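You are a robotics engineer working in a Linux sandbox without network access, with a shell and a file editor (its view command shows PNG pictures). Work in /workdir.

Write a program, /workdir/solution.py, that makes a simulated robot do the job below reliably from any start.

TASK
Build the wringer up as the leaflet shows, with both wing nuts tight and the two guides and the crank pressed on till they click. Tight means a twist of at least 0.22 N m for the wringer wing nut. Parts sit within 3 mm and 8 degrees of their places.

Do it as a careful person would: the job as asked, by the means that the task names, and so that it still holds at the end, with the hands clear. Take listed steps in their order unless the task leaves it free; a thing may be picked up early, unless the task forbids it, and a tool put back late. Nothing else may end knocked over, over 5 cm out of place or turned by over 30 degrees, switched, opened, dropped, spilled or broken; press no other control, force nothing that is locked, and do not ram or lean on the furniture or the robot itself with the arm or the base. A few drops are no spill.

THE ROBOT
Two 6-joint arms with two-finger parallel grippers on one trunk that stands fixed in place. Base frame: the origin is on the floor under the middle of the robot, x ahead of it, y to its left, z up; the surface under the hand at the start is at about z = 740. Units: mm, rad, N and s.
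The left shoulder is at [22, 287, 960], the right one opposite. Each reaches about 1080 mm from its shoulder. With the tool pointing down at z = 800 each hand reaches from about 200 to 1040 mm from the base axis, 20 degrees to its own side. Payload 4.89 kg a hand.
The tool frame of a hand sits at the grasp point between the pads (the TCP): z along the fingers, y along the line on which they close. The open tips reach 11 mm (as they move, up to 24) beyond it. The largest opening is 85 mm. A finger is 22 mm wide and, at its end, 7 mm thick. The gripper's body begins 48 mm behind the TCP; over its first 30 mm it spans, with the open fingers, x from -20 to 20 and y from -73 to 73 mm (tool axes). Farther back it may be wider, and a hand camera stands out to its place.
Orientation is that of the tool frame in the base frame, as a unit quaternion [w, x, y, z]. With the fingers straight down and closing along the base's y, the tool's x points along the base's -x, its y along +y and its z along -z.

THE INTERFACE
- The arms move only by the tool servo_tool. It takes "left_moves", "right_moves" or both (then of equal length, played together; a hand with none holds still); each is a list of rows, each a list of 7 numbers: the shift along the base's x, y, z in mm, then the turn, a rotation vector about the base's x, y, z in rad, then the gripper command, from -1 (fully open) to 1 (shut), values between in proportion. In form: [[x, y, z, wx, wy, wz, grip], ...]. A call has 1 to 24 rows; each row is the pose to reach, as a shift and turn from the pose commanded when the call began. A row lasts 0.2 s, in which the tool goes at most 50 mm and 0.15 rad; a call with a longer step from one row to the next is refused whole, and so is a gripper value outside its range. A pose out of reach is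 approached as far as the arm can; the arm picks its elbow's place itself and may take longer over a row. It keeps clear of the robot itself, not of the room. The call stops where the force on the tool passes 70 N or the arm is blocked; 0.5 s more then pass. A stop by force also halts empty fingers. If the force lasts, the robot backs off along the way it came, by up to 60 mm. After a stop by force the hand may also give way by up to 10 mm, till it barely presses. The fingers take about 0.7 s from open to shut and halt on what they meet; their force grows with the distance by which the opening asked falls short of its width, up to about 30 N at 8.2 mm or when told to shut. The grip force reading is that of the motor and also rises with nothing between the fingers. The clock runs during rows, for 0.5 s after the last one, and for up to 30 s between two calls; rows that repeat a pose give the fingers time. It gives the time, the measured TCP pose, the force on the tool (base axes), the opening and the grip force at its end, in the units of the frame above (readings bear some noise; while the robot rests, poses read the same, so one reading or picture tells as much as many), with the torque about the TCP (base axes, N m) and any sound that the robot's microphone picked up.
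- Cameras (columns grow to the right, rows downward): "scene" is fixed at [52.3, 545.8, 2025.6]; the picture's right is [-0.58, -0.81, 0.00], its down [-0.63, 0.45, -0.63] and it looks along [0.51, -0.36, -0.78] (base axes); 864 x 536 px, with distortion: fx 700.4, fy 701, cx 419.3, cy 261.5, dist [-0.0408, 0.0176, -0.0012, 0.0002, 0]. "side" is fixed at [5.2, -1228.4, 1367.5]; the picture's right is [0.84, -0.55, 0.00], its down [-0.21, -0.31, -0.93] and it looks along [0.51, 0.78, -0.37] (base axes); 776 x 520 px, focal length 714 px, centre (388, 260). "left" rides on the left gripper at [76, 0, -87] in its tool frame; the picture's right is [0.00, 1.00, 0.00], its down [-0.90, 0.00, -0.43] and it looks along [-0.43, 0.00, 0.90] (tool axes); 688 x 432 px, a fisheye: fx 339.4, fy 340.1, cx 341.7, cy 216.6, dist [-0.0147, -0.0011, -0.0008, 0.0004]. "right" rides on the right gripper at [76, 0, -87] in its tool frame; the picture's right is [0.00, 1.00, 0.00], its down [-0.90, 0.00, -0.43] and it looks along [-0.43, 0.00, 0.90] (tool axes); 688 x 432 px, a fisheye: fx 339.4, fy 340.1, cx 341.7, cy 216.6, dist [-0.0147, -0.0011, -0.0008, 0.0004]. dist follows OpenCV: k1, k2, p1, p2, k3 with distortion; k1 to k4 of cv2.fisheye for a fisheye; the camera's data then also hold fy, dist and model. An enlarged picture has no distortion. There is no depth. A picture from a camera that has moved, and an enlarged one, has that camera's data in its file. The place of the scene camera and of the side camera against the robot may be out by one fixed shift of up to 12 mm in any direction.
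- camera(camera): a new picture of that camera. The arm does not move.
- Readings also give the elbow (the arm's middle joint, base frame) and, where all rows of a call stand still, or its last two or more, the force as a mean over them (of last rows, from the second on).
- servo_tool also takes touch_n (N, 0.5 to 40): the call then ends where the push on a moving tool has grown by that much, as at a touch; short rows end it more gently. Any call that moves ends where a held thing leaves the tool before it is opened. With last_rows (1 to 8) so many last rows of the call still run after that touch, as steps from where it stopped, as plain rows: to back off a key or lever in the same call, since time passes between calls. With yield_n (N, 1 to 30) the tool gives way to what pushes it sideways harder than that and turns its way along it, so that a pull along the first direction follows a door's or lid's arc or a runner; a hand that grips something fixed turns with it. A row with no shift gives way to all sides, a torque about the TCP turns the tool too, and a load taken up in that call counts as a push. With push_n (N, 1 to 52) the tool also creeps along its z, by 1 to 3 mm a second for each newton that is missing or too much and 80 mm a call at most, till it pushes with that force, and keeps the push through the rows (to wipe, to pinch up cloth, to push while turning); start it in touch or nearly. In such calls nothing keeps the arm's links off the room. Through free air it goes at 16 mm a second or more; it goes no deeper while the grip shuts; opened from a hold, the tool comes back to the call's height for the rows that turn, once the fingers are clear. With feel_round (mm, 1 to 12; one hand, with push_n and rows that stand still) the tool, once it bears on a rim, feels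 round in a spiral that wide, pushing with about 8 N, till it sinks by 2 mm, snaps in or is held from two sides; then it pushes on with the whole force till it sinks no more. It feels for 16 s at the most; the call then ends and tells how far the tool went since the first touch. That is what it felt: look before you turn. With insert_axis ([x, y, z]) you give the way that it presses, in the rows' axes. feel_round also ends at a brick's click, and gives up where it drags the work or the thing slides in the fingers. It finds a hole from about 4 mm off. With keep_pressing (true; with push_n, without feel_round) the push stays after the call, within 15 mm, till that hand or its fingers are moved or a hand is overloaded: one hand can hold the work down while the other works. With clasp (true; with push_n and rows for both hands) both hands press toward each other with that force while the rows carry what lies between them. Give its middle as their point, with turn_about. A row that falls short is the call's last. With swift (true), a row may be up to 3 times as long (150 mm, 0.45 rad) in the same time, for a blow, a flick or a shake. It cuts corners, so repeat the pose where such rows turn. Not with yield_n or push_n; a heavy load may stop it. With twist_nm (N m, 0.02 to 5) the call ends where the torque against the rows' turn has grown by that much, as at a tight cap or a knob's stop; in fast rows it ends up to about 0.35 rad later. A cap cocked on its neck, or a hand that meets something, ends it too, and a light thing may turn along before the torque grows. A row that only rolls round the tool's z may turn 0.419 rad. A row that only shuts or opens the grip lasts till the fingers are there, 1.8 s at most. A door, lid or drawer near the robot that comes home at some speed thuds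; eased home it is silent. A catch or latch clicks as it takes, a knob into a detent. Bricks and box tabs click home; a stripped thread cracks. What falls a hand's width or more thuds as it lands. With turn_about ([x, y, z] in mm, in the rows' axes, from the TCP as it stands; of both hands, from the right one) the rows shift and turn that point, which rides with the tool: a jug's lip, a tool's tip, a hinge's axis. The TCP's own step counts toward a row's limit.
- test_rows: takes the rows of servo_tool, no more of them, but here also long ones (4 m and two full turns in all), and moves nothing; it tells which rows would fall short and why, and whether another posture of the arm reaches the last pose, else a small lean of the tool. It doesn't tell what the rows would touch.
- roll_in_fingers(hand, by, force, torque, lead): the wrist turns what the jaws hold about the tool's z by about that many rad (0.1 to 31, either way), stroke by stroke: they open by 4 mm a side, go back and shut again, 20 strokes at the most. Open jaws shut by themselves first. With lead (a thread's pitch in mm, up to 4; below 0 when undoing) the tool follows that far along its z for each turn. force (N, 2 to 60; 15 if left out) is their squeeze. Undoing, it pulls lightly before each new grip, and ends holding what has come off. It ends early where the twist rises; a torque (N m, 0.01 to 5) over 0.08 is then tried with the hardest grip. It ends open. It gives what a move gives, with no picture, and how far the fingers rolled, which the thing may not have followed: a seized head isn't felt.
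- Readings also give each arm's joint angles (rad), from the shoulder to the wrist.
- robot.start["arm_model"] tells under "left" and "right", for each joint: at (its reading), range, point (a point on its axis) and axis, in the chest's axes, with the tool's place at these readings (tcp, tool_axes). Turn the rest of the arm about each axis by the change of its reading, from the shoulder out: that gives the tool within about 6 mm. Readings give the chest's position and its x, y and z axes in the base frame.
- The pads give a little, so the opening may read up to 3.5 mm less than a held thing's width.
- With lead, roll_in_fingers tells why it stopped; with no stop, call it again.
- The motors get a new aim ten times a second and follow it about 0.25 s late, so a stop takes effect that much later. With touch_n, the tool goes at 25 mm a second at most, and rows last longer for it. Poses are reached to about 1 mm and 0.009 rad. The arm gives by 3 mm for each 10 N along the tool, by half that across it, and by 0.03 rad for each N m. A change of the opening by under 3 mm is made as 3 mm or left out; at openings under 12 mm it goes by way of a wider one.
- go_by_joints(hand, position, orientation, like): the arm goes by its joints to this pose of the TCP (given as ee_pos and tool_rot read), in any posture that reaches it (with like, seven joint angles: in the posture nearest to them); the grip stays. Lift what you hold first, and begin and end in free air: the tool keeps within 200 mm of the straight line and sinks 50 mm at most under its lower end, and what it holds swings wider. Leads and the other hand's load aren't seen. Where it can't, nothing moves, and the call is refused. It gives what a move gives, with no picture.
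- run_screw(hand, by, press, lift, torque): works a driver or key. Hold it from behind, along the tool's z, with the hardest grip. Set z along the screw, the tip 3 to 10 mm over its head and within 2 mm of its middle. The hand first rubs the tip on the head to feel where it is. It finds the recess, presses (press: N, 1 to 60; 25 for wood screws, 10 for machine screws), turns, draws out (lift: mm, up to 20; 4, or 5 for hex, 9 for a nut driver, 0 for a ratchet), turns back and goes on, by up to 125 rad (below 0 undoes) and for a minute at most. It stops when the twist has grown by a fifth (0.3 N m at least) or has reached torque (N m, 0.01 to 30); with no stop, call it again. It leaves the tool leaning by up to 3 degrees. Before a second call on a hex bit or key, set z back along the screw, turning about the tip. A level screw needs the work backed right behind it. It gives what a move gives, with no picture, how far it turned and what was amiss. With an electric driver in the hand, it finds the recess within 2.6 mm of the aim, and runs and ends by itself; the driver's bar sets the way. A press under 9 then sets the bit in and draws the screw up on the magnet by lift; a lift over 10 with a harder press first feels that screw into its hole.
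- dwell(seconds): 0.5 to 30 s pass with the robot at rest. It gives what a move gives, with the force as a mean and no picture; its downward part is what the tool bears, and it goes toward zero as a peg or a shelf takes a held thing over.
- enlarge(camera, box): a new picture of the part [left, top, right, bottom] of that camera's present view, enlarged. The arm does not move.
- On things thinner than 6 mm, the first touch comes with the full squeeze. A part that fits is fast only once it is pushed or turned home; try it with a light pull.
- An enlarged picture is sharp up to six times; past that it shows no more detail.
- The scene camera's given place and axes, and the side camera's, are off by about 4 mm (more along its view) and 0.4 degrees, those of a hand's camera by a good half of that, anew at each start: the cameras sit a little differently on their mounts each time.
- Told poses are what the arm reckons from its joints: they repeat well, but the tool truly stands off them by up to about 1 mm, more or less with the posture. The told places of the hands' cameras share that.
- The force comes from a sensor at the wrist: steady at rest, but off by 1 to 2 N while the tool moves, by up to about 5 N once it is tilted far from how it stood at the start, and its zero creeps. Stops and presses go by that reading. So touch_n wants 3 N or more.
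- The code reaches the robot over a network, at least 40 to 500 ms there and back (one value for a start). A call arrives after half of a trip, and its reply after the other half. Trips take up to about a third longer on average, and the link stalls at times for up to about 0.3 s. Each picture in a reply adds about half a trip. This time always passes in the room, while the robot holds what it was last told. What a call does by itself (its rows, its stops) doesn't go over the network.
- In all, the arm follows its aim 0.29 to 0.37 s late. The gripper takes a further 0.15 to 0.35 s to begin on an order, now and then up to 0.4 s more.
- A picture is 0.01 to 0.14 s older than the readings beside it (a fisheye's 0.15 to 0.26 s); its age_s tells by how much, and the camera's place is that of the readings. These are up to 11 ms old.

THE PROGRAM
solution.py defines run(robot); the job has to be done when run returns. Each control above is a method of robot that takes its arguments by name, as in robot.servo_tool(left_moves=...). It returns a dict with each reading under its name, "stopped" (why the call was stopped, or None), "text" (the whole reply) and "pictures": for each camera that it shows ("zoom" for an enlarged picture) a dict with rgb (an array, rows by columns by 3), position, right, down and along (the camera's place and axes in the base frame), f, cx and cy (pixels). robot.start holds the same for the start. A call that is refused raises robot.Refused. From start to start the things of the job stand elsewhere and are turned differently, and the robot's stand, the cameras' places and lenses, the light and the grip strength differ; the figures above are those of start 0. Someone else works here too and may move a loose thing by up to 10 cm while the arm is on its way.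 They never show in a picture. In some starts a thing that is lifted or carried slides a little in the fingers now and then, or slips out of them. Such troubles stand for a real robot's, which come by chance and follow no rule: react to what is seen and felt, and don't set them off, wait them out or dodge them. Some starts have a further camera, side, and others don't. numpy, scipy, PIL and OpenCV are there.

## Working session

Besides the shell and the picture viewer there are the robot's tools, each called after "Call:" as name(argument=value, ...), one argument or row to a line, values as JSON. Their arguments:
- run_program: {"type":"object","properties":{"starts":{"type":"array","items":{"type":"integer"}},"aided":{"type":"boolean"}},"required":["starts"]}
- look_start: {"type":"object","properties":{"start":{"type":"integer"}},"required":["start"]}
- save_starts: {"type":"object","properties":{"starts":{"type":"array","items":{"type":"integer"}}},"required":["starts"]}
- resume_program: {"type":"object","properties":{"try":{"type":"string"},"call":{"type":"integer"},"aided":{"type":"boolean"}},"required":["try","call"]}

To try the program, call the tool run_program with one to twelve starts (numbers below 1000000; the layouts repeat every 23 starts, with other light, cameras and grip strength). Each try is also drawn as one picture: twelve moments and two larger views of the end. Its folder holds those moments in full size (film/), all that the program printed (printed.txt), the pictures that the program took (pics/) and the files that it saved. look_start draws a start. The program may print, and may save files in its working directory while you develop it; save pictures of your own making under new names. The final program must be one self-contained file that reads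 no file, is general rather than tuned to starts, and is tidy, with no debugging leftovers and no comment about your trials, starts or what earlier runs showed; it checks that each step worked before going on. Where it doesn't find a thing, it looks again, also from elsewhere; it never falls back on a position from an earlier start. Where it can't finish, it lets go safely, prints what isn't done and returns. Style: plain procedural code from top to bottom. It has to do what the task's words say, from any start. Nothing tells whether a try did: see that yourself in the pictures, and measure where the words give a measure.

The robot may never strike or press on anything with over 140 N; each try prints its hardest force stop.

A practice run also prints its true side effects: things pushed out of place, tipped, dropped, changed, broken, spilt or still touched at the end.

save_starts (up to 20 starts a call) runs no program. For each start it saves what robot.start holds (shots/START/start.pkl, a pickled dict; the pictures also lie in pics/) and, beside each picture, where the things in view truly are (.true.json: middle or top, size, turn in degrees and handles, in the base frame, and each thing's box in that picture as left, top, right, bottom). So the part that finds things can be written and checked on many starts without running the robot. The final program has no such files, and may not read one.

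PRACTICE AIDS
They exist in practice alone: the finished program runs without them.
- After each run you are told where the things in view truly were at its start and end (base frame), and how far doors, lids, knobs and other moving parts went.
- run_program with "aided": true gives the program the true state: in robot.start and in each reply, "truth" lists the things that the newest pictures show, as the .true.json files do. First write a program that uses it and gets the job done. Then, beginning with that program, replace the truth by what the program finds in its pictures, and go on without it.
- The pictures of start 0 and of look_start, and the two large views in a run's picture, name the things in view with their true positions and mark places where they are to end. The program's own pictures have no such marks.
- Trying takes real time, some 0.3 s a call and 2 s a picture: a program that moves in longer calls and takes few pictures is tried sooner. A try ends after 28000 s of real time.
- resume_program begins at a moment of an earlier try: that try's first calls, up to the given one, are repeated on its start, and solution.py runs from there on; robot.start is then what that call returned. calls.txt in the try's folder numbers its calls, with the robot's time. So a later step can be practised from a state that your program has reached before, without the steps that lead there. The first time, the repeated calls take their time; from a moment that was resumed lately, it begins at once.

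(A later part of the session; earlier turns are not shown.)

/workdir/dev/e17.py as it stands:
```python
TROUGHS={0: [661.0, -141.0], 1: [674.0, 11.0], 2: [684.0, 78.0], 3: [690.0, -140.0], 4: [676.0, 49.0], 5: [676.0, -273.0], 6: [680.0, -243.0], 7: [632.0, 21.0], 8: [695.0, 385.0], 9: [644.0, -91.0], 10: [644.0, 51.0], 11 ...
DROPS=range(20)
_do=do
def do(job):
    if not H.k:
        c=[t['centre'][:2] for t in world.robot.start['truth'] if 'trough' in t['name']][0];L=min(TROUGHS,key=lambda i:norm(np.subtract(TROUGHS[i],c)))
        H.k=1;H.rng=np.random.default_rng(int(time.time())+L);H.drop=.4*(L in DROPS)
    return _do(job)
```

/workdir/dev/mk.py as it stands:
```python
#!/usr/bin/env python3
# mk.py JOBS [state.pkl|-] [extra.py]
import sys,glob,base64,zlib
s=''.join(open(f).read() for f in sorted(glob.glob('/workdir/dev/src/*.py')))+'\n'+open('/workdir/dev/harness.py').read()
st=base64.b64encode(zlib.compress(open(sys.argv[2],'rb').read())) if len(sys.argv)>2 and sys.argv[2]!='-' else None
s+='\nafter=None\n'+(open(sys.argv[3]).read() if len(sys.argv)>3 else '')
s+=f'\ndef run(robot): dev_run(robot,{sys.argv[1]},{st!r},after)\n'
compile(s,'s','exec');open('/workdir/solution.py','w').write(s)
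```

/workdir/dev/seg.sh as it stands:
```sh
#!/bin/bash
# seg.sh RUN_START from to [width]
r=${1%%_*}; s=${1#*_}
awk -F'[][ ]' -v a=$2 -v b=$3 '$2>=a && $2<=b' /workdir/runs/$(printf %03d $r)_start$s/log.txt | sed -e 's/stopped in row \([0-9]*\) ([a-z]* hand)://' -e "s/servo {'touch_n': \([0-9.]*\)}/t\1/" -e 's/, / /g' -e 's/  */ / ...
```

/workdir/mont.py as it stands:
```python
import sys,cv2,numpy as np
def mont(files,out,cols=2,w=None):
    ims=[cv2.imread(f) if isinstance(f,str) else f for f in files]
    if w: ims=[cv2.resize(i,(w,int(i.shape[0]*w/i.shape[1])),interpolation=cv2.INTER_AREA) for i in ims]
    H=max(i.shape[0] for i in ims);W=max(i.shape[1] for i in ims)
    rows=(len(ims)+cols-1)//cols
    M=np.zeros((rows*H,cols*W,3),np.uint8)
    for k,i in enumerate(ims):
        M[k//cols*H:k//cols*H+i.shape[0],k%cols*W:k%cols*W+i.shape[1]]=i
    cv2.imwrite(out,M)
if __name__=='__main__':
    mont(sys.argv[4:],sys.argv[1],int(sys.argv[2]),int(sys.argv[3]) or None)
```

```bash
cd /workdir/dev; grep -n "last_seen" src/*.py; cat harness.py; ./mk.py 'range(16)' - e17.py && echo built
```

```text
src/05_moves.py:43:        kind, arm.load, world.last_seen = arm.load.kind, None, arm.tool[:3, 3]
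src/06_survey.py:40:    world.last_seen = middle(item)
src/06_survey.py:185:    views.sort(key=lambda view: abs(view[1][1, 3] - world.last_seen[1]))
src/06_survey.py:226:            world.last_seen = apply(world.frame.pose, (0, 400, 0))
src/08_handle.py:153:    world.last_seen = world.last_seen + stroke
src/10_run.py:6:    world.table_z, world.table, world.last_seen = 740, np.array([[500, -1400], [1150, 1400]]), np.zeros(3)
src/10_run.py:89:    lost_over_seat = norm(world.last_seen[:2] - job.seat[:2, 3]) < 80
# ================= development harness
import pickle,json,time,traceback,base64,zlib
np.set_printoptions(precision=2,suppress=True,linewidth=220)
H=Record(n=0,t=0,truth={},log=None,k=0,end=time.time()+3000,drop=0,top=885,tested=None,rng=np.random.default_rng(1))
def log(*a):
    H.log.write(f'[{H.n} {H.t:.0f}] '+' '.join(str(x) for x in a)+'\n');H.log.flush()
class Spy:
    def __init__(s,r): s.r=r;s.start=r.start;s.Refused=r.Refused
    def __getattr__(s,name):
        def f(**k):
            if time.time()>H.end: raise TimeoutError()
            for a in getattr(world,'arms',()):
                rows=k.get(a.name+'_moves')
                if rows and a.load and len(k)==1 and len(rows)>3 and norm(rows[-1][:3])>25 and (J:=[j for j in range(len(rows)-2) if all(790<a.tool[2,3]+r[2]<H.top for r in rows[j:j+3])]) and a.load is not H.tested and (setattr(H,'tested',a.load) or H.rng.random()<H.drop):
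                    j=H.rng.choice(J);rows+=[list(rows[-1]) for _ in range(min(4,24-len(rows)))]
                    for row in rows[j:j+3]: row[6]=1-(a.opening+12)/42.5
                    log('DROP',a.load.kind,(a.tool[:3,3]+rows[j+1][:3]).round())
            r=getattr(s.r,name)(**k);H.n+=1;H.t=r.get('time_s',H.t)
            if 'truth' in r and name!='servo_tool': H.truth=r['truth']
            extra=[l for l in r['text'].split('\n') if not l.startswith(('left_','right_','time_s','chest','truth')) and l.strip() and 'joints allow' not in l and 'hardest press' not in l and 'stops so far' not in l and name not in('enlarge','camera')]
            o={a:b for a,b in k.items() if not a.endswith('moves') and a not in('box','camera')}
            if extra or o:
                h='left' if 'left_moves' in k or k.get('hand')=='left' else 'right'
                log('  ',name[:5],o,r.get(h+'_ee_pos'),'F',r.get(h+'_ft_force'),'M',r.get(h+'_ft_torque'),'w',r.get(h+'_opening'),' | '.join(extra).replace("the force on the tool changed by as much as was asked; the commanded pose now lies on the row's line, as far along as the tool got",'TOUCH')[:300])
            return r
        return f
def mm(v): return np.round(v*np.array([1,1,1,57.3,57.3,57.3]),2)
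def draw(pic,items,others,name):
    im=pic.rgb[:,:,::-1].copy()
    for it in items:
        P,uv,n,c=outline(pic,it.kind,inv(pic.eye)@it.pose,[o for o in others if o is not it]+hand_things(pic.tool,pic.opening))
        if len(P)<3: continue
        o,w=find_edges(pic,uv,n,c,np.full(len(P),4.))
        for a,b in zip(uv,w): cv2.circle(im,(int(a[0]*8),int(a[1]*8)),10,(255,255,0) if b>.2 else (0,0,255),-1,cv2.LINE_AA,3)
    cv2.putText(im,f'{H.n} {name}',(5,28),0,.9,(255,255,255),2);cv2.imwrite(f'v{H.n:04d}_{name.split()[0]}.jpg',im)
def wrap(name):
    def deco(g):
        f=globals()[name];globals()[name]=lambda *a,**k:g(f,*a,**k)
    return deco
def true_err(it):
    c=[np.array(t['centre']) for t in H.truth if it.kind.split()[-1] in t['name'] and it.kind.split()[0] in t['name']]
    return (middle(it)-min(c,key=lambda p:norm(p-middle(it)))).round(1) if c else None
@wrap('picture')
def _(f,arm,shot):
    p=f(arm,shot);p.rgb=shot['rgb'];H.pic=p
    cv2.imwrite(f'r{H.n:04d}.png',shot['rgb'][:,:,::-1])
    pickle.dump((dict(shot,rgb=None),arm,world.things),open(f'r{H.n:04d}.pkl','wb'));return p
@wrap('refine')
def _(f,*a,**k):
    r=f(*a,**k);H.agree=round(r[1],2);return r
@wrap('recognise')
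def _(f,pic,kinds,*a):
    s,it=f(pic,kinds,*a);log('recognise',kinds,round(s,2),it and (it.kind,middle(it).round(),true_err(it),it.pose[2,:3]),'LEAN'*bool(it and it.views))
    if world.surveyed and s>.44: draw(pic,[it],world.things,f'r {it.kind} {s:.2f}')
    return s,it
@wrap('in_seat')
def _(f,arm,job):
    n=H.n;r=f(arm,job);log('seat',job.kind,r,H.n-n,H.agree,np.round(colour_match(H.pic,thing(job.kind,job.seat),besides(job.part)),2),'true',true_err(thing(job.kind,job.seat)));return r
@wrap('calibrate')
def _(f,*a):
    r=f(*a);log('cal',mm(between(np.eye(4),r[0])),r[1][:3,3],round(r[2],2),world.table.ravel());return r
@wrap('look_around')
def _(f,arm,*a):
    m=missing();f(arm,*a)
    if m or missing(): log('missing',missing())
@wrap('measure')
def _(f,arm,it,*a):
    T=it.pose
    try: f(arm,it,*a)
    finally: log('measure',it.kind,H.agree,np.round(colour_match(H.pic,it,besides(it)),2),mm(between(T,it.pose)),'true',true_err(it));draw(H.pic,[it],world.things,'m '+it.kind)
@wrap('measure_load')
def _(f,arm,*a):
    T=arm.load.grip@shift(*SHAPES[arm.load.kind].middle)
    H.agree=0
    try: H.agree=round(f(arm,*a),2)
    finally:
        if arm.load: it=carried(arm);log('load',it.kind,H.agree,np.round(colour_match(H.pic,it,world.things),2),mm(between(T,arm.load.grip@shift(*SHAPES[it.kind].middle))),'w',arm.opening,'F',arm.force,'true',true_err(it));draw(H.pic,[it],world.things,'l '+it.kind)
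@wrap('sight_frame')
def _(f,arm):
    E=f(arm);F=E@world.frame.pose;p=arm.tool[:3,3];log('frame',H.agree,(apply(F@inv(arm.frame),p)-p).round(2),mm(between(arm.frame,F))[3:]);draw(H.pic,[thing('frame',F)],besides(world.frame)+([carried(arm)] if arm.load else []),'f');return E
@wrap('pick')
def _(f,it,s):
    if s.rough: log('PICK ROUGH',it.kind,middle(it).round(),s.arm.name,round(s.cost,1),round(s.opening),posture(s.arm,it.pose@s.grasp)[3:].round());return f(it,s)
    log('PICK',it.kind,middle(it).round(),s.arm.name,round(s.cost,1),'k',approach(it,s.chain[0][2])[0],[posture(world.arms[c[0]],T)[3:].round().tolist() for c,T in zip(s.chain,s.tools)]);f(it,s)
@wrap('shove')
def _(f,it,s):
    log('SHOVE',it.kind,middle(it).round(),s.arm.name,round(s.cost,1),s.stroke.round(),s.opening);f(it,s)
@wrap('set_jaws')
def _(f,arm,w):
    r=f(arm,w)
    if w==0: log('shut',arm.opening)
    return r
@wrap('let_go')
def _(f,arm,*a):
    it=f(arm,*a);M=inv(arm.frame)@it.pose;log('let go',it.kind,M[:3,3],'tilt',np.degrees(M[:2,2]).round(1));return it
@wrap('take_over')
def _(f,arm,it,s):
    f(arm,it,s);it=carried(arm);M=shift(*SHAPES[it.kind].middle);log('take',H.agree,mm(between(inv(s.hold.tool)@M,arm.load.grip@M)),'w',arm.opening,'true',true_err(it));draw(H.pic,[it],world.things,'t '+it.kind)
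_print=print
def print(*a):
    log('PRINT',*a)
    if not isinstance(a[0],Setback): _print(H.n,*a)
each=None
def save_state(k):
    world.calls=H.n
    pickle.dump({a:b for a,b in vars(world).items() if a!='robot'},open(f'state{k}.pkl','wb'));log('STATE',k,'call',H.n)
def dev_run(robot,jobs,state=None,after=None):
    H.log=open('log.txt','w');robot=Spy(robot);t0=time.time()
    try:
        if state: vars(world).update(pickle.loads(zlib.decompress(base64.b64decode(state))));world.robot=robot;note(robot.start);H.n=getattr(world,'calls',263);[setattr(a,'aim',a.tool) for a in world.arms if not hasattr(a,'aim')]
        else: begin(robot);assert survey()
        world.jobs=list_jobs()
        for k in jobs:
            save_state(k);job=world.jobs[k];log('=====',k,job.kind)
            if not do(job): print('FAILED',k,job.kind);break
            if each: each(k)
        save_state(99)
        if after: after()
        leave()
    except Exception as e: print([(f.name,f.lineno) for f in traceback.extract_tb(e.__traceback__) if f.name not in('_','<lambda>')][:9],repr(e))
    print('real',round(time.time()-t0),'cpu',round(time.process_time()))
def outside(p,half=70,tag='s',cams=('side','scene')):
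    """zoomed picture of a fixed camera round a point"""
    for c in cams:
        try:
            if not hasattr(H,c): setattr(H,c,world.robot.camera(camera=c)['pictures'][c])
        except Exception: continue
        s=getattr(H,c);q=apply(inv(camera_pose(s)),p);uv=q[:2]/q[2]*s['f']+[s['cx'],s['cy']];h=half*s['f']/q[2]
        r=world.robot.enlarge(camera=c,box=[int(uv[0]-1.5*h),int(uv[1]-h),int(uv[0]+1.5*h),int(uv[1]+h)])
        cv2.imwrite(f'v{H.n:04d}_{tag}.jpg',r['pictures']['zoom']['rgb'][:,:,::-1]);return
def tru(word): log('TRUE',[(t['name'].split()[-1],t['centre'],t['yaw'],t['tilt']) for t in H.truth if word in t['name'] and t['centre'][2]>775])
built
```

Call:
run_program(
  starts=[118,119,120,122,124,125,127,130,131],
  aided=true,
)

```text
start 118: the program ran to its end; ended at 2419 s after 1050 calls; force stops 0; side effects: none; picture: runs/035_start118/film.png
truly, at the start (base frame, mm): drip trough middle [690.0, -140.0, 752.0], turned -69.0 degrees; forked axle block middle [825.0, -326.0, 768.0], turned 150.0 degrees; forked axle block middle [906.0, -673.0, 768.0], turned 38.0 degrees; cream driven roller middle [658.0, 166.0, 766.0], turned 180.0 degrees; red top roller middle [732.0, 180.0, 766.0], turned 0.0 degrees; pale pressure block middle [983.0, -239.0, 760.0], turned -117.0 degrees; pale pressure block middle [681.0, -664.0, 760.0], turned 101.0 degrees; steel coil spring middle [638.0, -390.0, 756.0], turned -144.0 degrees; steel coil spring middle [794.0, -470.0, 756.0], turned -71.0 degrees; green top yoke middle [812.0, 185.0, 746.0], turned -87.0 degrees; beech feed board middle [933.0, 216.0, 746.0], turned -105.0 degrees; wringer wing nut middle [957.0, -129.0, 748.0], turned -111.0 degrees; wringer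 wing nut middle [689.0, -499.0, 748.0], turned 105.0 degrees; black cloth guide middle [843.0, -583.0, 751.0], turned 95.0 degrees; black cloth guide middle [632.0, -599.0, 751.0], turned 41.0 degrees; wringer crank middle [984.0, -455.0, 753.0], turned 1.0 degrees
truly, at the end (base frame, mm): drip trough middle [851.0, -150.0, 764.0], turned 90.0 degrees; forked axle block middle [850.0, -268.0, 849.0], turned 90.0 degrees; forked axle block middle [850.0, -30.0, 849.0], turned 90.0 degrees; cream driven roller middle [850.0, -162.0, 835.0], turned 180.0 degrees; red top roller middle [849.0, -148.0, 875.0], turned 0.0 degrees; pale pressure block middle [850.0, -269.0, 901.0], turned 90.0 degrees; pale pressure block middle [850.0, -31.0, 901.0], turned 90.0 degrees; steel coil spring middle [851.0, -31.0, 926.0], turned -134.0 degrees; steel coil spring middle [851.0, -268.0, 926.0], turned -98.0 degrees; green top yoke middle [850.0, -150.0, 950.0], turned -90.0 degrees; beech feed board middle [794.0, -150.0, 844.0], turned 90.0 degrees; wringer wing nut middle [873.0, -269.0, 965.0], turned -124.0 degrees; wringer wing nut middle [827.0, -31.0, 965.0], turned 98.0 degrees; black cloth guide middle [794.0, -235.0, 867.0], turned -93.0 degrees; black cloth guide middle [794.0, -65.0, 867.0], turned -29.0 degrees; wringer crank middle [850.0, -335.0, 802.0], turned 63.0 degrees
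1050 real 2427 cpu 125

start 119: the program ran to its end; ended at 2578 s after 1228 calls; force stops 0; side effects: none; picture: runs/035_start119/film.png
truly, at the start (base frame, mm): drip trough middle [676.0, 49.0, 752.0], turned -92.0 degrees; forked axle block middle [739.0, -197.0, 768.0], turned -146.0 degrees; forked axle block middle [771.0, -355.0, 768.0], turned 157.0 degrees; cream driven roller middle [658.0, 366.0, 766.0], turned 180.0 degrees; red top roller middle [732.0, 380.0, 766.0], turned 0.0 degrees; pale pressure block middle [748.0, 14.0, 760.0], turned 174.0 degrees; pale pressure block middle [648.0, -85.0, 760.0], turned -88.0 degrees; steel coil spring middle [740.0, -261.0, 756.0], turned 49.0 degrees; steel coil spring middle [864.0, -349.0, 756.0], turned -95.0 degrees; green top yoke middle [834.0, 342.0, 746.0], turned -91.0 degrees; beech feed board middle [944.0, 320.0, 746.0], turned 75.0 degrees; wringer wing nut middle [822.0, -117.0, 748.0], turned 118.0 degrees; wringer wing nut middle [914.0, -154.0, 748.0], turned -63.0 degrees; black cloth guide middle [903.0, -422.0, 751.0], turned 120.0 degrees; black cloth guide middle [980.0, -341.0, 751.0], turned 148.0 degrees; wringer crank middle [1018.0, -130.0, 753.0], turned 12.0 degrees
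truly, at the end (base frame, mm): drip trough middle [850.0, 50.0, 764.0], turned 90.0 degrees; forked axle block middle [850.0, 169.0, 849.0], turned -90.0 degrees; forked axle block middle [851.0, -69.0, 849.0], turned -90.0 degrees; cream driven roller middle [851.0, 35.0, 835.0], turned -180.0 degrees; red top roller middle [851.0, 51.0, 875.0], turned 0.0 degrees; pale pressure block middle [850.0, -69.0, 901.0], turned 90.0 degrees; pale pressure block middle [849.0, 169.0, 901.0], turned -90.0 degrees; steel coil spring middle [848.0, -69.0, 926.0], turned -143.0 degrees; steel coil spring middle [849.0, 169.0, 926.0], turned -44.0 degrees; green top yoke middle [850.0, 51.0, 950.0], turned 90.0 degrees; beech feed board middle [944.0, 320.0, 746.0], turned 75.0 degrees; wringer wing nut middle [822.0, -117.0, 748.0], turned 118.0 degrees; wringer wing nut middle [827.0, 169.0, 966.0], turned 112.0 degrees; black cloth guide middle [903.0, -422.0, 751.0], turned 120.0 degrees; black cloth guide middle [980.0, -341.0, 751.0], turned 148.0 degrees; wringer crank middle [1018.0, -129.0, 753.0], turned 11.0 degrees
1228 [('dev_run', 2137), ('do', 2163), ('do', 1991), ('work_at', 1977), ('secure', 1860), ('tighten', 1803), ('f', 2033)] TimeoutError()
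1228 real 3007 cpu 139

start 120: the program ran to its end; ended at 784 s after 347 calls; force stops 0; side effects: none; picture: runs/035_start120/film.png
truly, at the start (base frame, mm): drip trough middle [676.0, -273.0, 752.0], turned 81.0 degrees; forked axle block middle [630.0, -53.0, 768.0], turned 59.0 degrees; forked axle block middle [792.0, -475.0, 768.0], turned 72.0 degrees; cream driven roller middle [658.0, 216.0, 766.0], turned 180.0 degrees; red top roller middle [732.0, 230.0, 766.0], turned 0.0 degrees; pale pressure block middle [1068.0, -356.0, 760.0], turned 33.0 degrees; pale pressure block middle [812.0, -592.0, 760.0], turned -160.0 degrees; steel coil spring middle [664.0, -591.0, 756.0], turned -145.0 degrees; steel coil spring middle [622.0, -477.0, 756.0], turned -171.0 degrees; green top yoke middle [826.0, 240.0, 746.0], turned -90.0 degrees; beech feed board middle [934.0, 317.0, 746.0], turned -111.0 degrees; wringer wing nut middle [782.0, -330.0, 748.0], turned 175.0 degrees; wringer wing nut middle [867.0, -510.0, 748.0], turned -47.0 degrees; black cloth guide middle [810.0, -266.0, 751.0], turned -144.0 degrees; black cloth guide middle [977.0, -190.0, 751.0], turned -20.0 degrees; wringer crank middle [892.0, -381.0, 753.0], turned -23.0 degrees
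truly, at the end (base frame, mm): drip trough middle [850.0, -100.0, 764.0], turned 90.0 degrees; forked axle block middle [850.0, 19.0, 850.0], turned 90.0 degrees; forked axle block middle [850.0, -219.0, 850.0], turned 90.0 degrees; cream driven roller middle [693.0, 197.0, 776.0], turned -177.0 degrees; red top roller middle [733.0, 230.0, 766.0], turned 0.0 degrees; pale pressure block middle [1068.0, -356.0, 760.0], turned 33.0 degrees; pale pressure block middle [812.0, -592.0, 760.0], turned -160.0 degrees; steel coil spring middle [664.0, -591.0, 756.0], turned -145.0 degrees; steel coil spring middle [622.0, -477.0, 756.0], turned -171.0 degrees; green top yoke middle [826.0, 240.0, 746.0], turned -90.0 degrees; beech feed board middle [934.0, 317.0, 746.0], turned -111.0 degrees; wringer wing nut middle [782.0, -330.0, 748.0], turned 175.0 degrees; wringer wing nut middle [867.0, -510.0, 748.0], turned -47.0 degrees; black cloth guide middle [829.0, -409.0, 756.0], turned 120.0 degrees; black cloth guide middle [977.0, -190.0, 751.0], turned -20.0 degrees; wringer crank middle [892.0, -381.0, 753.0], turned -23.0 degrees
344 FAILED 3 cream roller
347 real 855 cpu 142

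start 122: the program ran to its end; ended at 2474 s after 949 calls; force stops 0; side effects: none; picture: runs/035_start122/film.png
truly, at the start (base frame, mm): drip trough middle [632.0, 21.0, 752.0], turned -93.0 degrees; forked axle block middle [745.0, 56.0, 768.0], turned 110.0 degrees; forked axle block middle [687.0, -229.0, 768.0], turned -22.0 degrees; cream driven roller middle [658.0, 366.0, 766.0], turned 180.0 degrees; red top roller middle [732.0, 380.0, 766.0], turned 0.0 degrees; pale pressure block middle [1016.0, 29.0, 760.0], turned -18.0 degrees; pale pressure block middle [976.0, -167.0, 760.0], turned -4.0 degrees; steel coil spring middle [912.0, -282.0, 756.0], turned 3.0 degrees; steel coil spring middle [785.0, -290.0, 756.0], turned 98.0 degrees; green top yoke middle [820.0, 414.0, 746.0], turned -88.0 degrees; beech feed board middle [927.0, 287.0, 746.0], turned 98.0 degrees; wringer wing nut middle [630.0, -105.0, 748.0], turned -110.0 degrees; wringer wing nut middle [707.0, -129.0, 748.0], turned -60.0 degrees; black cloth guide middle [732.0, -329.0, 751.0], turned -144.0 degrees; black cloth guide middle [786.0, -348.0, 751.0], turned -136.0 degrees; wringer crank middle [839.0, -164.0, 753.0], turned 16.0 degrees
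truly, at the end (base frame, mm): drip trough middle [851.0, 50.0, 764.0], turned 90.0 degrees; forked axle block middle [850.0, 170.0, 849.0], turned 90.0 degrees; forked axle block middle [850.0, -69.0, 849.0], turned -90.0 degrees; cream driven roller middle [850.0, 38.0, 835.0], turned 180.0 degrees; red top roller middle [850.0, 52.0, 875.0], turned 180.0 degrees; pale pressure block middle [850.0, -69.0, 901.0], turned -90.0 degrees; pale pressure block middle [850.0, 169.0, 901.0], turned -90.0 degrees; steel coil spring middle [848.0, 170.0, 926.0], turned -172.0 degrees; steel coil spring middle [849.0, -68.0, 926.0], turned 143.0 degrees; green top yoke middle [851.0, 49.0, 950.0], turned 90.0 degrees; beech feed board middle [793.0, 50.0, 844.0], turned 90.0 degrees; wringer wing nut middle [873.0, -69.0, 965.0], turned -159.0 degrees; wringer wing nut middle [827.0, 169.0, 965.0], turned -102.0 degrees; black cloth guide middle [794.0, 135.0, 867.0], turned 165.0 degrees; black cloth guide middle [794.0, -35.0, 867.0], turned -95.0 degrees; wringer crank middle [850.0, -134.0, 802.0], turned 170.0 degrees
949 real 2349 cpu 104

start 124: the program ran to its end; ended at 848 s after 340 calls; force stops 0; side effects: none; picture: runs/035_start124/film.png
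truly, at the start (base frame, mm): drip trough middle [644.0, -91.0, 752.0], turned 78.0 degrees; forked axle block middle [708.0, -455.0, 768.0], turned 127.0 degrees; forked axle block middle [834.0, -489.0, 768.0], turned -136.0 degrees; cream driven roller middle [658.0, 266.0, 766.0], turned 180.0 degrees; red top roller middle [732.0, 280.0, 766.0], turned 0.0 degrees; pale pressure block middle [745.0, -18.0, 760.0], turned -5.0 degrees; pale pressure block middle [682.0, -354.0, 760.0], turned -141.0 degrees; steel coil spring middle [731.0, -139.0, 756.0], turned -73.0 degrees; steel coil spring middle [983.0, -416.0, 756.0], turned -133.0 degrees; green top yoke middle [873.0, 290.0, 746.0], turned -101.0 degrees; beech feed board middle [983.0, -13.0, 746.0], turned 117.0 degrees; wringer wing nut middle [621.0, -434.0, 748.0], turned -27.0 degrees; wringer wing nut middle [839.0, -307.0, 748.0], turned -97.0 degrees; black cloth guide middle [936.0, -558.0, 751.0], turned 130.0 degrees; black cloth guide middle [891.0, -259.0, 751.0], turned -62.0 degrees; wringer crank middle [1012.0, -300.0, 753.0], turned 27.0 degrees
truly, at the end (base frame, mm): drip trough middle [850.0, -50.0, 764.0], turned 90.0 degrees; forked axle block middle [850.0, -169.0, 850.0], turned 90.0 degrees; forked axle block middle [850.0, 69.0, 850.0], turned -90.0 degrees; cream driven roller middle [692.0, 238.0, 776.0], turned -165.0 degrees; red top roller middle [732.0, 280.0, 766.0], turned 0.0 degrees; pale pressure block middle [745.0, -18.0, 760.0], turned -5.0 degrees; pale pressure block middle [682.0, -354.0, 760.0], turned -141.0 degrees; steel coil spring middle [731.0, -139.0, 756.0], turned -73.0 degrees; steel coil spring middle [983.0, -416.0, 756.0], turned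 -133.0 degrees; green top yoke middle [873.0, 290.0, 746.0], turned -101.0 degrees; beech feed board middle [983.0, -13.0, 746.0], turned 117.0 degrees; wringer wing nut middle [621.0, -434.0, 748.0], turned -27.0 degrees; wringer wing nut middle [839.0, -307.0, 748.0], turned -97.0 degrees; black cloth guide middle [936.0, -558.0, 751.0], turned 130.0 degrees; black cloth guide middle [891.0, -259.0, 751.0], turned -62.0 degrees; wringer crank middle [1012.0, -300.0, 753.0], turned 27.0 degrees
338 FAILED 3 cream roller
340 real 920 cpu 164

start 125: the program ran to its end; ended at 1136 s after 543 calls; force stops 0; side effects: none; picture: runs/035_start125/film.png
truly, at the start (base frame, mm): drip trough middle [644.0, 51.0, 752.0], turned -79.0 degrees; forked axle block middle [744.0, 54.0, 768.0], turned -175.0 degrees; forked axle block middle [684.0, -92.0, 768.0], turned 10.0 degrees; cream driven roller middle [658.0, 366.0, 766.0], turned 180.0 degrees; red top roller middle [732.0, 380.0, 766.0], turned 0.0 degrees; pale pressure block middle [932.0, 71.0, 760.0], turned 165.0 degrees; pale pressure block middle [750.0, -113.0, 760.0], turned 174.0 degrees; steel coil spring middle [680.0, -312.0, 756.0], turned 12.0 degrees; steel coil spring middle [766.0, -280.0, 756.0], turned 13.0 degrees; green top yoke middle [818.0, 370.0, 746.0], turned -90.0 degrees; beech feed board middle [922.0, 494.0, 746.0], turned -92.0 degrees; wringer wing nut middle [755.0, -53.0, 748.0], turned 51.0 degrees; wringer wing nut middle [1007.0, -174.0, 748.0], turned -160.0 degrees; black cloth guide middle [653.0, -185.0, 751.0], turned 29.0 degrees; black cloth guide middle [728.0, -358.0, 751.0], turned -46.0 degrees; wringer crank middle [893.0, -259.0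, 753.0], turned 16.0 degrees
truly, at the end (base frame, mm): drip trough middle [849.0, 51.0, 764.0], turned 90.0 degrees; forked axle block middle [850.0, -70.0, 850.0], turned 90.0 degrees; forked axle block middle [851.0, 169.0, 850.0], turned 90.0 degrees; cream driven roller middle [850.0, 35.0, 835.0], turned 0.0 degrees; red top roller middle [850.0, 50.0, 875.0], turned 0.0 degrees; pale pressure block middle [1087.0, 2.0, 760.0], turned -172.0 degrees; pale pressure block middle [849.0, 169.0, 901.0], turned -90.0 degrees; steel coil spring middle [680.0, -312.0, 756.0], turned 12.0 degrees; steel coil spring middle [766.0, -280.0, 756.0], turned 13.0 degrees; green top yoke middle [818.0, 370.0, 746.0], turned -90.0 degrees; beech feed board middle [922.0, 494.0, 746.0], turned -92.0 degrees; wringer wing nut middle [755.0, -53.0, 748.0], turned 51.0 degrees; wringer wing nut middle [1007.0, -174.0, 748.0], turned -160.0 degrees; black cloth guide middle [653.0, -185.0, 751.0], turned 29.0 degrees; black cloth guide middle [728.0, -358.0, 751.0], turned -46.0 degrees; wringer crank middle [893.0, -259.0, 753.0], turned 16.0 degrees
541 FAILED 6 pressure block
543 real 1154 cpu 133

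start 127: the program ran to its end; ended at 1593 s after 725 calls; force stops 0; side effects: wringer lower on the floor; picture: runs/035_start127/film.png
truly, at the start (base frame, mm): drip trough middle [653.0, -145.0, 752.0], turned -90.0 degrees; forked axle block middle [788.0, -560.0, 768.0], turned -10.0 degrees; forked axle block middle [711.0, -582.0, 768.0], turned 113.0 degrees; cream driven roller middle [658.0, 216.0, 766.0], turned 180.0 degrees; red top roller middle [732.0, 230.0, 766.0], turned 0.0 degrees; pale pressure block middle [743.0, -77.0, 760.0], turned -5.0 degrees; pale pressure block middle [638.0, -417.0, 760.0], turned 9.0 degrees; steel coil spring middle [594.0, -158.0, 756.0], turned 64.0 degrees; steel coil spring middle [857.0, -291.0, 756.0], turned -51.0 degrees; green top yoke middle [908.0, 224.0, 746.0], turned -95.0 degrees; beech feed board middle [1009.0, 89.0, 746.0], turned -97.0 degrees; wringer wing nut middle [721.0, -284.0, 748.0], turned 146.0 degrees; wringer wing nut middle [756.0, -206.0, 748.0], turned -28.0 degrees; black cloth guide middle [943.0, -282.0, 751.0], turned -63.0 degrees; black cloth guide middle [712.0, -439.0, 751.0], turned -135.0 degrees; wringer crank middle [934.0, -381.0, 753.0], turned 28.0 degrees
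truly, at the end (base frame, mm): drip trough middle [850.0, -101.0, 764.0], turned -90.0 degrees; forked axle block middle [850.0, -219.0, 850.0], turned 90.0 degrees; forked axle block middle [850.0, 19.0, 850.0], turned 89.0 degrees; cream driven roller middle [265.0, 292.0, 20.0], turned 169.0 degrees; red top roller middle [732.0, 230.0, 766.0], turned 0.0 degrees; pale pressure block middle [743.0, -77.0, 760.0], turned -5.0 degrees; pale pressure block middle [638.0, -417.0, 760.0], turned 9.0 degrees; steel coil spring middle [594.0, -158.0, 756.0], turned 64.0 degrees; steel coil spring middle [857.0, -291.0, 756.0], turned -51.0 degrees; green top yoke middle [908.0, 224.0, 746.0], turned -95.0 degrees; beech feed board middle [1009.0, 89.0, 746.0], turned -97.0 degrees; wringer wing nut middle [721.0, -284.0, 748.0], turned 146.0 degrees; wringer wing nut middle [756.0, -206.0, 748.0], turned -28.0 degrees; black cloth guide middle [943.0, -282.0, 751.0], turned -63.0 degrees; black cloth guide middle [712.0, -439.0, 751.0], turned -135.0 degrees; wringer crank middle [934.0, -381.0, 753.0], turned 28.0 degrees
723 FAILED 3 cream roller
725 real 1736 cpu 270

start 130: the program ran to its end; ended at 2708 s after 1353 calls; force stops 0; side effects: none; picture: runs/035_start130/film.png
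truly, at the start (base frame, mm): drip trough middle [675.0, -103.0, 752.0], turned 57.0 degrees; forked axle block middle [1025.0, -282.0, 768.0], turned 110.0 degrees; forked axle block middle [828.0, -660.0, 768.0], turned 131.0 degrees; cream driven roller middle [658.0, 166.0, 766.0], turned 180.0 degrees; red top roller middle [732.0, 180.0, 766.0], turned 0.0 degrees; pale pressure block middle [722.0, -626.0, 760.0], turned 177.0 degrees; pale pressure block middle [830.0, -346.0, 760.0], turned -179.0 degrees; steel coil spring middle [633.0, -456.0, 756.0], turned -81.0 degrees; steel coil spring middle [1005.0, -518.0, 756.0], turned 139.0 degrees; green top yoke middle [845.0, 144.0, 746.0], turned -90.0 degrees; beech feed board middle [976.0, 7.0, 746.0], turned 101.0 degrees; wringer wing nut middle [762.0, -304.0, 748.0], turned 24.0 degrees; wringer wing nut middle [927.0, -269.0, 748.0], turned -48.0 degrees; black cloth guide middle [776.0, -365.0, 751.0], turned -78.0 degrees; black cloth guide middle [919.0, -381.0, 751.0], turned 75.0 degrees; wringer crank middle [845.0, -489.0, 753.0], turned -11.0 degrees
truly, at the end (base frame, mm): drip trough middle [851.0, -151.0, 764.0], turned -90.0 degrees; forked axle block middle [850.0, -31.0, 849.0], turned 90.0 degrees; forked axle block middle [850.0, -269.0, 849.0], turned 90.0 degrees; cream driven roller middle [850.0, -165.0, 835.0], turned -180.0 degrees; red top roller middle [851.0, -150.0, 875.0], turned 0.0 degrees; pale pressure block middle [850.0, -269.0, 901.0], turned -90.0 degrees; pale pressure block middle [850.0, -31.0, 901.0], turned 90.0 degrees; steel coil spring middle [849.0, -31.0, 926.0], turned -68.0 degrees; steel coil spring middle [849.0, -269.0, 926.0], turned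 140.0 degrees; green top yoke middle [850.0, -149.0, 950.0], turned -90.0 degrees; beech feed board middle [794.0, -150.0, 844.0], turned 90.0 degrees; wringer wing nut middle [873.0, -269.0, 965.0], turned 56.0 degrees; wringer wing nut middle [827.0, -31.0, 965.0], turned -91.0 degrees; black cloth guide middle [794.0, -235.0, 867.0], turned -155.0 degrees; black cloth guide middle [794.0, -65.0, 867.0], turned -164.0 degrees; wringer crank middle [859.0, -460.0, 773.0], turned 68.0 degrees
1353 [('dev_run', 2137), ('do', 2163), ('do', 1991), ('work_at', 1980), ('<genexpr>', 1980), ('advance', 1908), ('pick', 1611), ('come_down', 1588), ('measure', 958)] TimeoutError()
1353 real 3000 cpu 210

start 131: the program ran to its end; ended at 2146 s after 988 calls; force stops 0; side effects: none; picture: runs/035_start131/film.png
truly, at the start (base frame, mm): drip trough middle [687.0, -96.0, 752.0], turned 122.0 degrees; forked axle block middle [862.0, -529.0, 768.0], turned -1.0 degrees; forked axle block middle [778.0, -358.0, 768.0], turned -159.0 degrees; cream driven roller middle [658.0, 166.0, 766.0], turned 180.0 degrees; red top roller middle [732.0, 180.0, 766.0], turned 0.0 degrees; pale pressure block middle [710.0, -426.0, 760.0], turned 95.0 degrees; pale pressure block middle [732.0, -562.0, 760.0], turned 121.0 degrees; steel coil spring middle [822.0, -635.0, 756.0], turned 155.0 degrees; steel coil spring middle [1053.0, -274.0, 756.0], turned -93.0 degrees; green top yoke middle [842.0, 170.0, 746.0], turned -104.0 degrees; beech feed board middle [973.0, -108.0, 746.0], turned 77.0 degrees; wringer wing nut middle [661.0, -230.0, 748.0], turned -75.0 degrees; wringer wing nut middle [926.0, -257.0, 748.0], turned 105.0 degrees; black cloth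 guide middle [944.0, -549.0, 751.0], turned -67.0 degrees; black cloth guide middle [983.0, -366.0, 751.0], turned -29.0 degrees; wringer crank middle [879.0, -424.0, 753.0], turned 1.0 degrees
truly, at the end (base frame, mm): drip trough middle [850.0, -150.0, 764.0], turned -90.0 degrees; forked axle block middle [850.0, -268.0, 849.0], turned 90.0 degrees; forked axle block middle [850.0, -30.0, 849.0], turned -90.0 degrees; cream driven roller middle [851.0, -162.0, 835.0], turned 180.0 degrees; red top roller middle [850.0, -149.0, 875.0], turned 0.0 degrees; pale pressure block middle [849.0, -31.0, 901.0], turned 90.0 degrees; pale pressure block middle [850.0, -269.0, 901.0], turned 90.0 degrees; steel coil spring middle [849.0, -30.0, 926.0], turned -174.0 degrees; steel coil spring middle [851.0, -269.0, 926.0], turned -127.0 degrees; green top yoke middle [851.0, -150.0, 950.0], turned -90.0 degrees; beech feed board middle [794.0, -150.0, 844.0], turned -90.0 degrees; wringer wing nut middle [827.0, -31.0, 965.0], turned -96.0 degrees; wringer wing nut middle [873.0, -269.0, 965.0], turned 55.0 degrees; black cloth guide middle [794.0, -65.0, 867.0], turned 157.0 degrees; black cloth guide middle [794.0, -235.0, 867.0], turned -161.0 degrees; wringer crank middle [850.0, -334.0, 802.0], turned 179.0 degrees
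988 real 2221 cpu 145
```

```bash
cd /workdir; cp -r dev/src /tmp/src_035; cat dev/ev.sh; for s in 118 119 120 122 124 125 127 130 131; do echo "== $s: $(grep DROP runs/035_start$s/log.txt | sed 's/.*DROP //' | tr '\n' ';' | tr -s ' ')"; done
```

```text
#!/bin/bash
# ev.sh RUN_START [from] [to]: events only
r=${1%%_*}; s=${1#*_}
awk -F'[][ ]' -v a=${2:-0} -v b=${3:-99999} '$2>=a && $2<=b' /workdir/runs/$(printf %03d $r)_start$s/log.txt | grep -E "=====|PICK|SHOVE|PRINT|DROP" | sed -e 's/^\[\([0-9]*\) [0-9]*\]/\1/' -e 's/ \[\[.*//' -e 's/PRINT //' -e 's/  */ /g' -e 's/\. / /g' -e 's/\.\]/]/g' -e 's/\[ /[/g'
== 118: trough [ 696. -142. 811.];trough [ 690. -141. 811.];trough [ 689. -141. 846.];trough [ 689. -141. 825.];trough [ 700. -145. 816.];pressure block [ 988. -400. 840.];spring [ 815. -414. 827.];spring [ 731. -295. 852.];spring [ 783. -435. 794.];spring [ 803. -395. 833.];yoke [813. 157. 827.];yoke [813. 155. 827.];wing nut [ 801. -386. 848.];wing nut [ 792. -396. 850.];feed board [918. 140. 815.];feed board [912. 105. 838.];guide [ 810. -545. 793.];crank [ 914. -488. 841.];crank [ 913. -490. 837.];
== 119: axle block [ 820. -233. 830.];axle block [ 760. -311. 821.];axle block [ 793. -354. 824.];axle block [ 787. -354. 824.];axle block [ 791. -364. 832.];axle block [ 776. -370. 829.];axle block [ 797. -426. 813.];axle block [ 775. -405. 798.];red roller [763. 332. 840.];red roller [739. 351. 841.];spring [ 821. -263. 802.];spring [ 754. -226. 854.];spring [ 751. -229. 854.];wing nut [ 901. -161. 860.];wing nut [ 715. -125. 850.];wing nut [ 718. -123. 850.];
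== 120: cream roller [690. 192. 854.];
== 122: pressure block [ 898. -199. 839.];pressure block [1004. -46. 853.];spring [ 706. -181. 828.];spring [ 790. -250. 802.];spring [ 767. -227. 829.];spring [ 776. -298. 817.];spring [ 804. -262. 797.];wing nut [661. -25. 792.];wing nut [ 654. -155. 791.];wing nut [686. 9. 792.];wing nut [731. 39. 838.];guide [ 781. -248. 805.];
== 124: cream roller [690. 241. 855.];
== 125: pressure block [935. 70. 828.];trough [665. 47. 853.];trough [680. 54. 845.];trough [675. 74. 827.];cream roller [676. 363. 841.];cream roller [675. 364. 841.];cream roller [727. 309. 866.];pressure block [980. -70. 872.];
== 127: axle block [ 717. -579. 870.];axle block [ 795. -370. 829.];cream roller [710. 168. 866.];cream roller [665. 186. 854.];
== 130: wing nut [ 964. -376. 843.];trough [ 680. -104. 836.];trough [ 680. -104. 836.];trough [ 718. -114. 861.];axle block [ 898. -433. 882.];axle block [ 888. -355. 853.];axle block [ 852. -401. 847.];red roller [749. 152. 840.];pressure block [ 765. -558. 803.];pressure block [ 817. -445. 853.];spring [ 957. -426. 828.];spring [ 967. -440. 828.];yoke [845. 139. 847.];yoke [844. 137. 848.];guide [ 754. -595. 791.];guide [ 757. -375. 791.];guide [ 783. -550. 805.];guide [ 795. -515. 830.];guide [ 732. -518. 794.];guide [ 752. -507. 791.];guide [ 805. -482. 843.];guide [ 775. -569. 793.];guide [ 778. -553. 791.];crank [ 869. -438. 793.];crank [ 861. -500. 793.];crank [ 849. -449. 799.];crank [ 863. -497. 793.];crank [ 850. -491. 793.];
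== 131: feed board [ 962. -159. 863.];spring [ 853. -465. 835.];spring [ 816. -558. 793.];spring [ 771. -538. 797.];yoke [839. 163. 827.];yoke [846. 162. 827.];yoke [841. 164. 847.];wing nut [ 832. -404. 837.];feed board [870. 121. 809.];guide [ 798. -550. 795.];guide [ 858. -464. 830.];guide [ 907. -495. 812.];guide [ 767. -523. 792.];guide [ 776. -473. 792.];
```

```bash
cd /workdir; dev/ev.sh 035_start120 | cut -c1-170 | tail -45
```

```text
awk: fatal: cannot open file `/workdir/runs/029_startstart120/log.txt' for reading: No such file or directory
```

```bash
cd /workdir; dev/ev.sh 35_120 | cut -c1-170 | tail -25; echo; dev/ev.sh 35_124 | tail -12; echo; dev/ev.sh 35_127 | tail -22; echo;  dev/ev.sh 35_125 | tail -22; python3 mont.py pics/m1.png 2 700 runs/035_start120/film/$(ls runs/035_start120/film | tail -1) runs/035_start124/film/$(ls runs/035_start124/film | tail -1); ls runs/035_start120/film; ls runs/035_start120/v0[23]* | tail -20
```

```text
280 the fingers met something on the way to the cream roller
280 PICK cream roller [694 198 776] right 13.0 k 0
287 the fingers met something on the way to the cream roller
287 PICK cream roller [694 198 776] right 12.5 k 0
291 the fingers met something on the way to the cream roller
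291 PICK cream roller [694 198 776] right 13.0 k 0
298 the fingers met something on the way to the cream roller
298 PICK cream roller [694 198 776] right 12.3 k 0
303 the fingers met something on the way to the cream roller
303 PICK cream roller [694 198 776] right 13.3 k 0
308 the fingers met something on the way to the cream roller
308 PICK cream roller [694 197 776] right 11.7 k 0
313 the fingers met something on the way to the cream roller
313 PICK cream roller [694 197 776] right 14.6 k 0
318 the fingers met something on the way to the cream roller
318 PICK cream roller [694 198 776] right 14.9 k 0
323 the fingers met something on the way to the cream roller
323 PICK cream roller [693 198 777] right 10.8 k 0
328 the fingers met something on the way to the cream roller
328 PICK cream roller [693 198 777] left 11.4 k 0
337 the fingers met something on the way to the cream roller
337 PICK cream roller [693 197 777] right 10.9 k 0
344 the fingers met something on the way to the cream roller
344 FAILED 3 cream roller
347 real 855 cpu 142

305 PICK cream roller [693 238 776] right 14.3 k 0
310 the fingers met something on the way to the cream roller
310 PICK cream roller [693 238 776] right 16.0 k 0
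314 the fingers met something on the way to the cream roller
314 PICK cream roller [693 238 776] left 18.6 k 0
322 the fingers met something on the way to the cream roller
322 PICK cream roller [692 238 778] right 8.1 k 0
330 the cream roller lies otherwise than planned for
330 PICK cream roller [691 265 775] left 10.0 k 0
338 the cream roller lies otherwise than planned for
338 FAILED 3 cream roller
340 real 920 cpu 164

134 PICK axle block [739 -623 768] right 4.9 k 0
158 ===== 2 axle block
158 PICK axle block [788 -560 768] right 3.0 k 0
164 the axle block lies otherwise than planned for
164 PICK axle block [796 -562 768] right 3.0 k 0
182 ===== 3 cream roller
182 PICK cream roller [657 218 766] right 1.0 k 0
193 DROP cream roller [710 168 866]
194 the cream roller slipped out of the fingers
205 PICK cream roller [671 172 779] right 1.1 k 0
219 DROP cream roller [665 186 854]
220 the cream roller slipped out of the fingers
387 the cream roller is not where it was
442 no cream roller can be got at
519 the cream roller is not where it was
569 the cream roller is not where it was
587 no cream roller can be got at
674 the cream roller is not where it was
680 the cream roller is not where it was
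723 no cream roller can be got at
723 FAILED 3 cream roller
725 real 1736 cpu 270

429 PICK cream roller [683 322 779] right 2.7 k 0
438 the fingers met something on the way to the cream roller
438 PICK cream roller [683 322 779] right 2.7 k 0
442 the fingers met something on the way to the cream roller
442 PICK cream roller [684 321 779] left 2.8 k 0
449 the fingers met something on the way to the cream roller
449 PICK cream roller [684 321 777] left 3.0 k 0
453 the fingers met something on the way to the cream roller
453 PICK cream roller [684 321 777] left 3.5 k 0
474 ===== 4 red roller
474 PICK red roller [733 380 766] left 1.1 k 0
495 ===== 5 pressure block
495 PICK pressure block [751 -114 761] left 1.5 k 0
515 ===== 6 pressure block
515 PICK pressure block [995 -21 756] right 18.8 k 0
529 DROP pressure block [980 -70 872]
530 the pressure block slipped out of the fingers
535 no pressure block can be got at
538 no pressure block can be got at
541 no pressure block can be got at
541 FAILED 6 pressure block
543 real 1154 cpu 133
00_0s.png
01_30s.png
02_68s.png
03_115s.png
04_146s.png
05_185s.png
06_232s.png
07_294s.png
08_371s.png
09_519s.png
10_650s.png
11_784s.png
runs/035_start120/v0247_m.jpg
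runs/035_start120/v0253_m.jpg
runs/035_start120/v0258_m.jpg
runs/035_start120/v0262_m.jpg
runs/035_start120/v0266_m.jpg
runs/035_start120/v0271_m.jpg
runs/035_start120/v0271_r.jpg
runs/035_start120/v0275_m.jpg
runs/035_start120/v0279_m.jpg
runs/035_start120/v0286_m.jpg
runs/035_start120/v0290_m.jpg
runs/035_start120/v0297_m.jpg
runs/035_start120/v0302_m.jpg
runs/035_start120/v0307_m.jpg
runs/035_start120/v0312_m.jpg
runs/035_start120/v0317_m.jpg
runs/035_start120/v0322_m.jpg
runs/035_start120/v0327_m.jpg
runs/035_start120/v0336_m.jpg
runs/035_start120/v0343_m.jpg
```

```bash
cd /workdir; ls runs/035_start124/v03*_m.jpg | tail -3; ls runs/035_start125/v04[3-5]*_m.jpg; python3 mont.py pics/m1.png 3 520 runs/035_start120/v0247_m.jpg runs/035_start120/v0297_m.jpg runs/035_start120/v0336_m.jpg $(ls runs/035_start124/v03*_m.jpg | tail -4 | head -2) $(ls runs/035_start125/v04[3-5]*_m.jpg | head -1); dev/ev.sh 35_120 190 260 | cut -c1-150; dev/seg.sh 35_120 200 222 200
```

```text
runs/035_start124/v0321_m.jpg
runs/035_start124/v0330_m.jpg
runs/035_start124/v0338_m.jpg
runs/035_start125/v0437_m.jpg
runs/035_start125/v0441_m.jpg
runs/035_start125/v0448_m.jpg
runs/035_start125/v0452_m.jpg
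runs/035_start125/v0456_m.jpg
runs/035_start125/v0458_m.jpg
193 PICK cream roller [693 196 777] right 4.6 k 0
202 the fingers met something on the way to the cream roller
202 PICK cream roller [694 197 776] right 6.3 k 0
206 the fingers met something on the way to the cream roller
206 PICK cream roller [694 197 776] right 8.3 k 0
211 the fingers met something on the way to the cream roller
211 PICK cream roller [694 198 777] right 6.6 k 0
215 the fingers met something on the way to the cream roller
215 PICK cream roller [694 198 776] right 10.5 k 0
219 the fingers met something on the way to the cream roller
219 PICK cream roller [694 198 777] right 8.4 k 0
223 the fingers met something on the way to the cream roller
223 PICK cream roller [694 197 776] right 11.6 k 0
228 the fingers met something on the way to the cream roller
228 PICK cream roller [694 197 776] right 10.7 k 0
232 the fingers met something on the way to the cream roller
232 PICK cream roller [694 197 776] right 9.7 k 0
236 the fingers met something on the way to the cream roller
236 PICK cream roller [694 197 776] right 11.4 k 0
241 the fingers met something on the way to the cream roller
241 PICK cream roller [694 197 777] right 9.9 k 0
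248 the fingers met something on the way to the cream roller
248 PICK cream roller [694 197 778] right 7.5 k 0
254 the fingers met something on the way to the cream roller
254 PICK cream roller [694 198 777] right 9.4 k 0
259 the fingers met something on the way to the cream roller
259 PICK cream roller [694 197 778] right 7.8 k 0
201 measure cream roller 0.9 [0.74 0.7] [0.57 0.2 -1.01 -0.04 -0. -0.04] true [-0.3 -0.4 0.]
202 t5 [685.0 192.9 823.7] F [-2.0 -1.4 2.7] w 50.4 TOUCH
202 PRINT the fingers met something on the way to the cream roller
202 PICK cream roller [694. 197. 776.] right 6.3 k 0 [[35.0 -18.0 -118.0] [2.0 10.0 -99.0]]
205 measure cream roller 0.91 [0.74 0.71] [0.21 0.13 0.08 -0.02 -0. -0.03] true [-0.1 -0.3 0.1]
206 t5 [685.0 193.4 823.9] F [-2.4 -1.3 1.8] w 50.4 TOUCH
206 PRINT the fingers met something on the way to the cream roller
206 PICK cream roller [694. 197. 776.] right 8.3 k 0 [[35.0 -18.0 61.0] [46.0 2.0 82.0]]
210 measure cream roller 0.9 [0.73 0.92] [-0.03 0.83 1.01 -0.46 -0.02 -0.09] true [-0.2 0.6 1.2]
211 t5 [685.5 194.4 824.3] F [-2.6 -1.0 1.6] w 50.4 TOUCH
211 PRINT the fingers met something on the way to the cream roller
211 PICK cream roller [694. 198. 777.] right 6.6 k 0 [[35.0 -19.0 61.0] [46.0 2.0 82.0]]
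214 measure cream roller 0.92 [0.74 0.93] [0.37 -0.04 -0.98 0.41 0.02 0.19] true [0.3 0.5 0.1]
215 t5 [685.4 194.8 824.1] F [-2.1 -0.8 2.3] w 50.4 TOUCH
215 PRINT the fingers met something on the way to the cream roller
215 PICK cream roller [694. 198. 776.] right 10.5 k 0 [[10.0 -45.0 42.0] [-6.0 -19.0 71.0]]
218 measure cream roller 0.91 [0.58 0.79] [-0.12 0.1 0.59 -0.19 -0.01 -0.11] true [0.1 0.6 0.8]
219 t5 [684.5 201.8 824.1] F [-1.8 -1.0 2.1] w 50.4 TOUCH
219 PRINT the fingers met something on the way to the cream roller
219 PICK cream roller [694. 198. 777.] right 8.4 k 0 [[10.0 -45.0 42.0] [-6.0 -19.0 71.0]]
222 measure cream roller 0.92 [0.57 0.77] [0.29 -0.18 -0.74 0.33 0.02 0.13] true [0.4 0.4 -0.]
```

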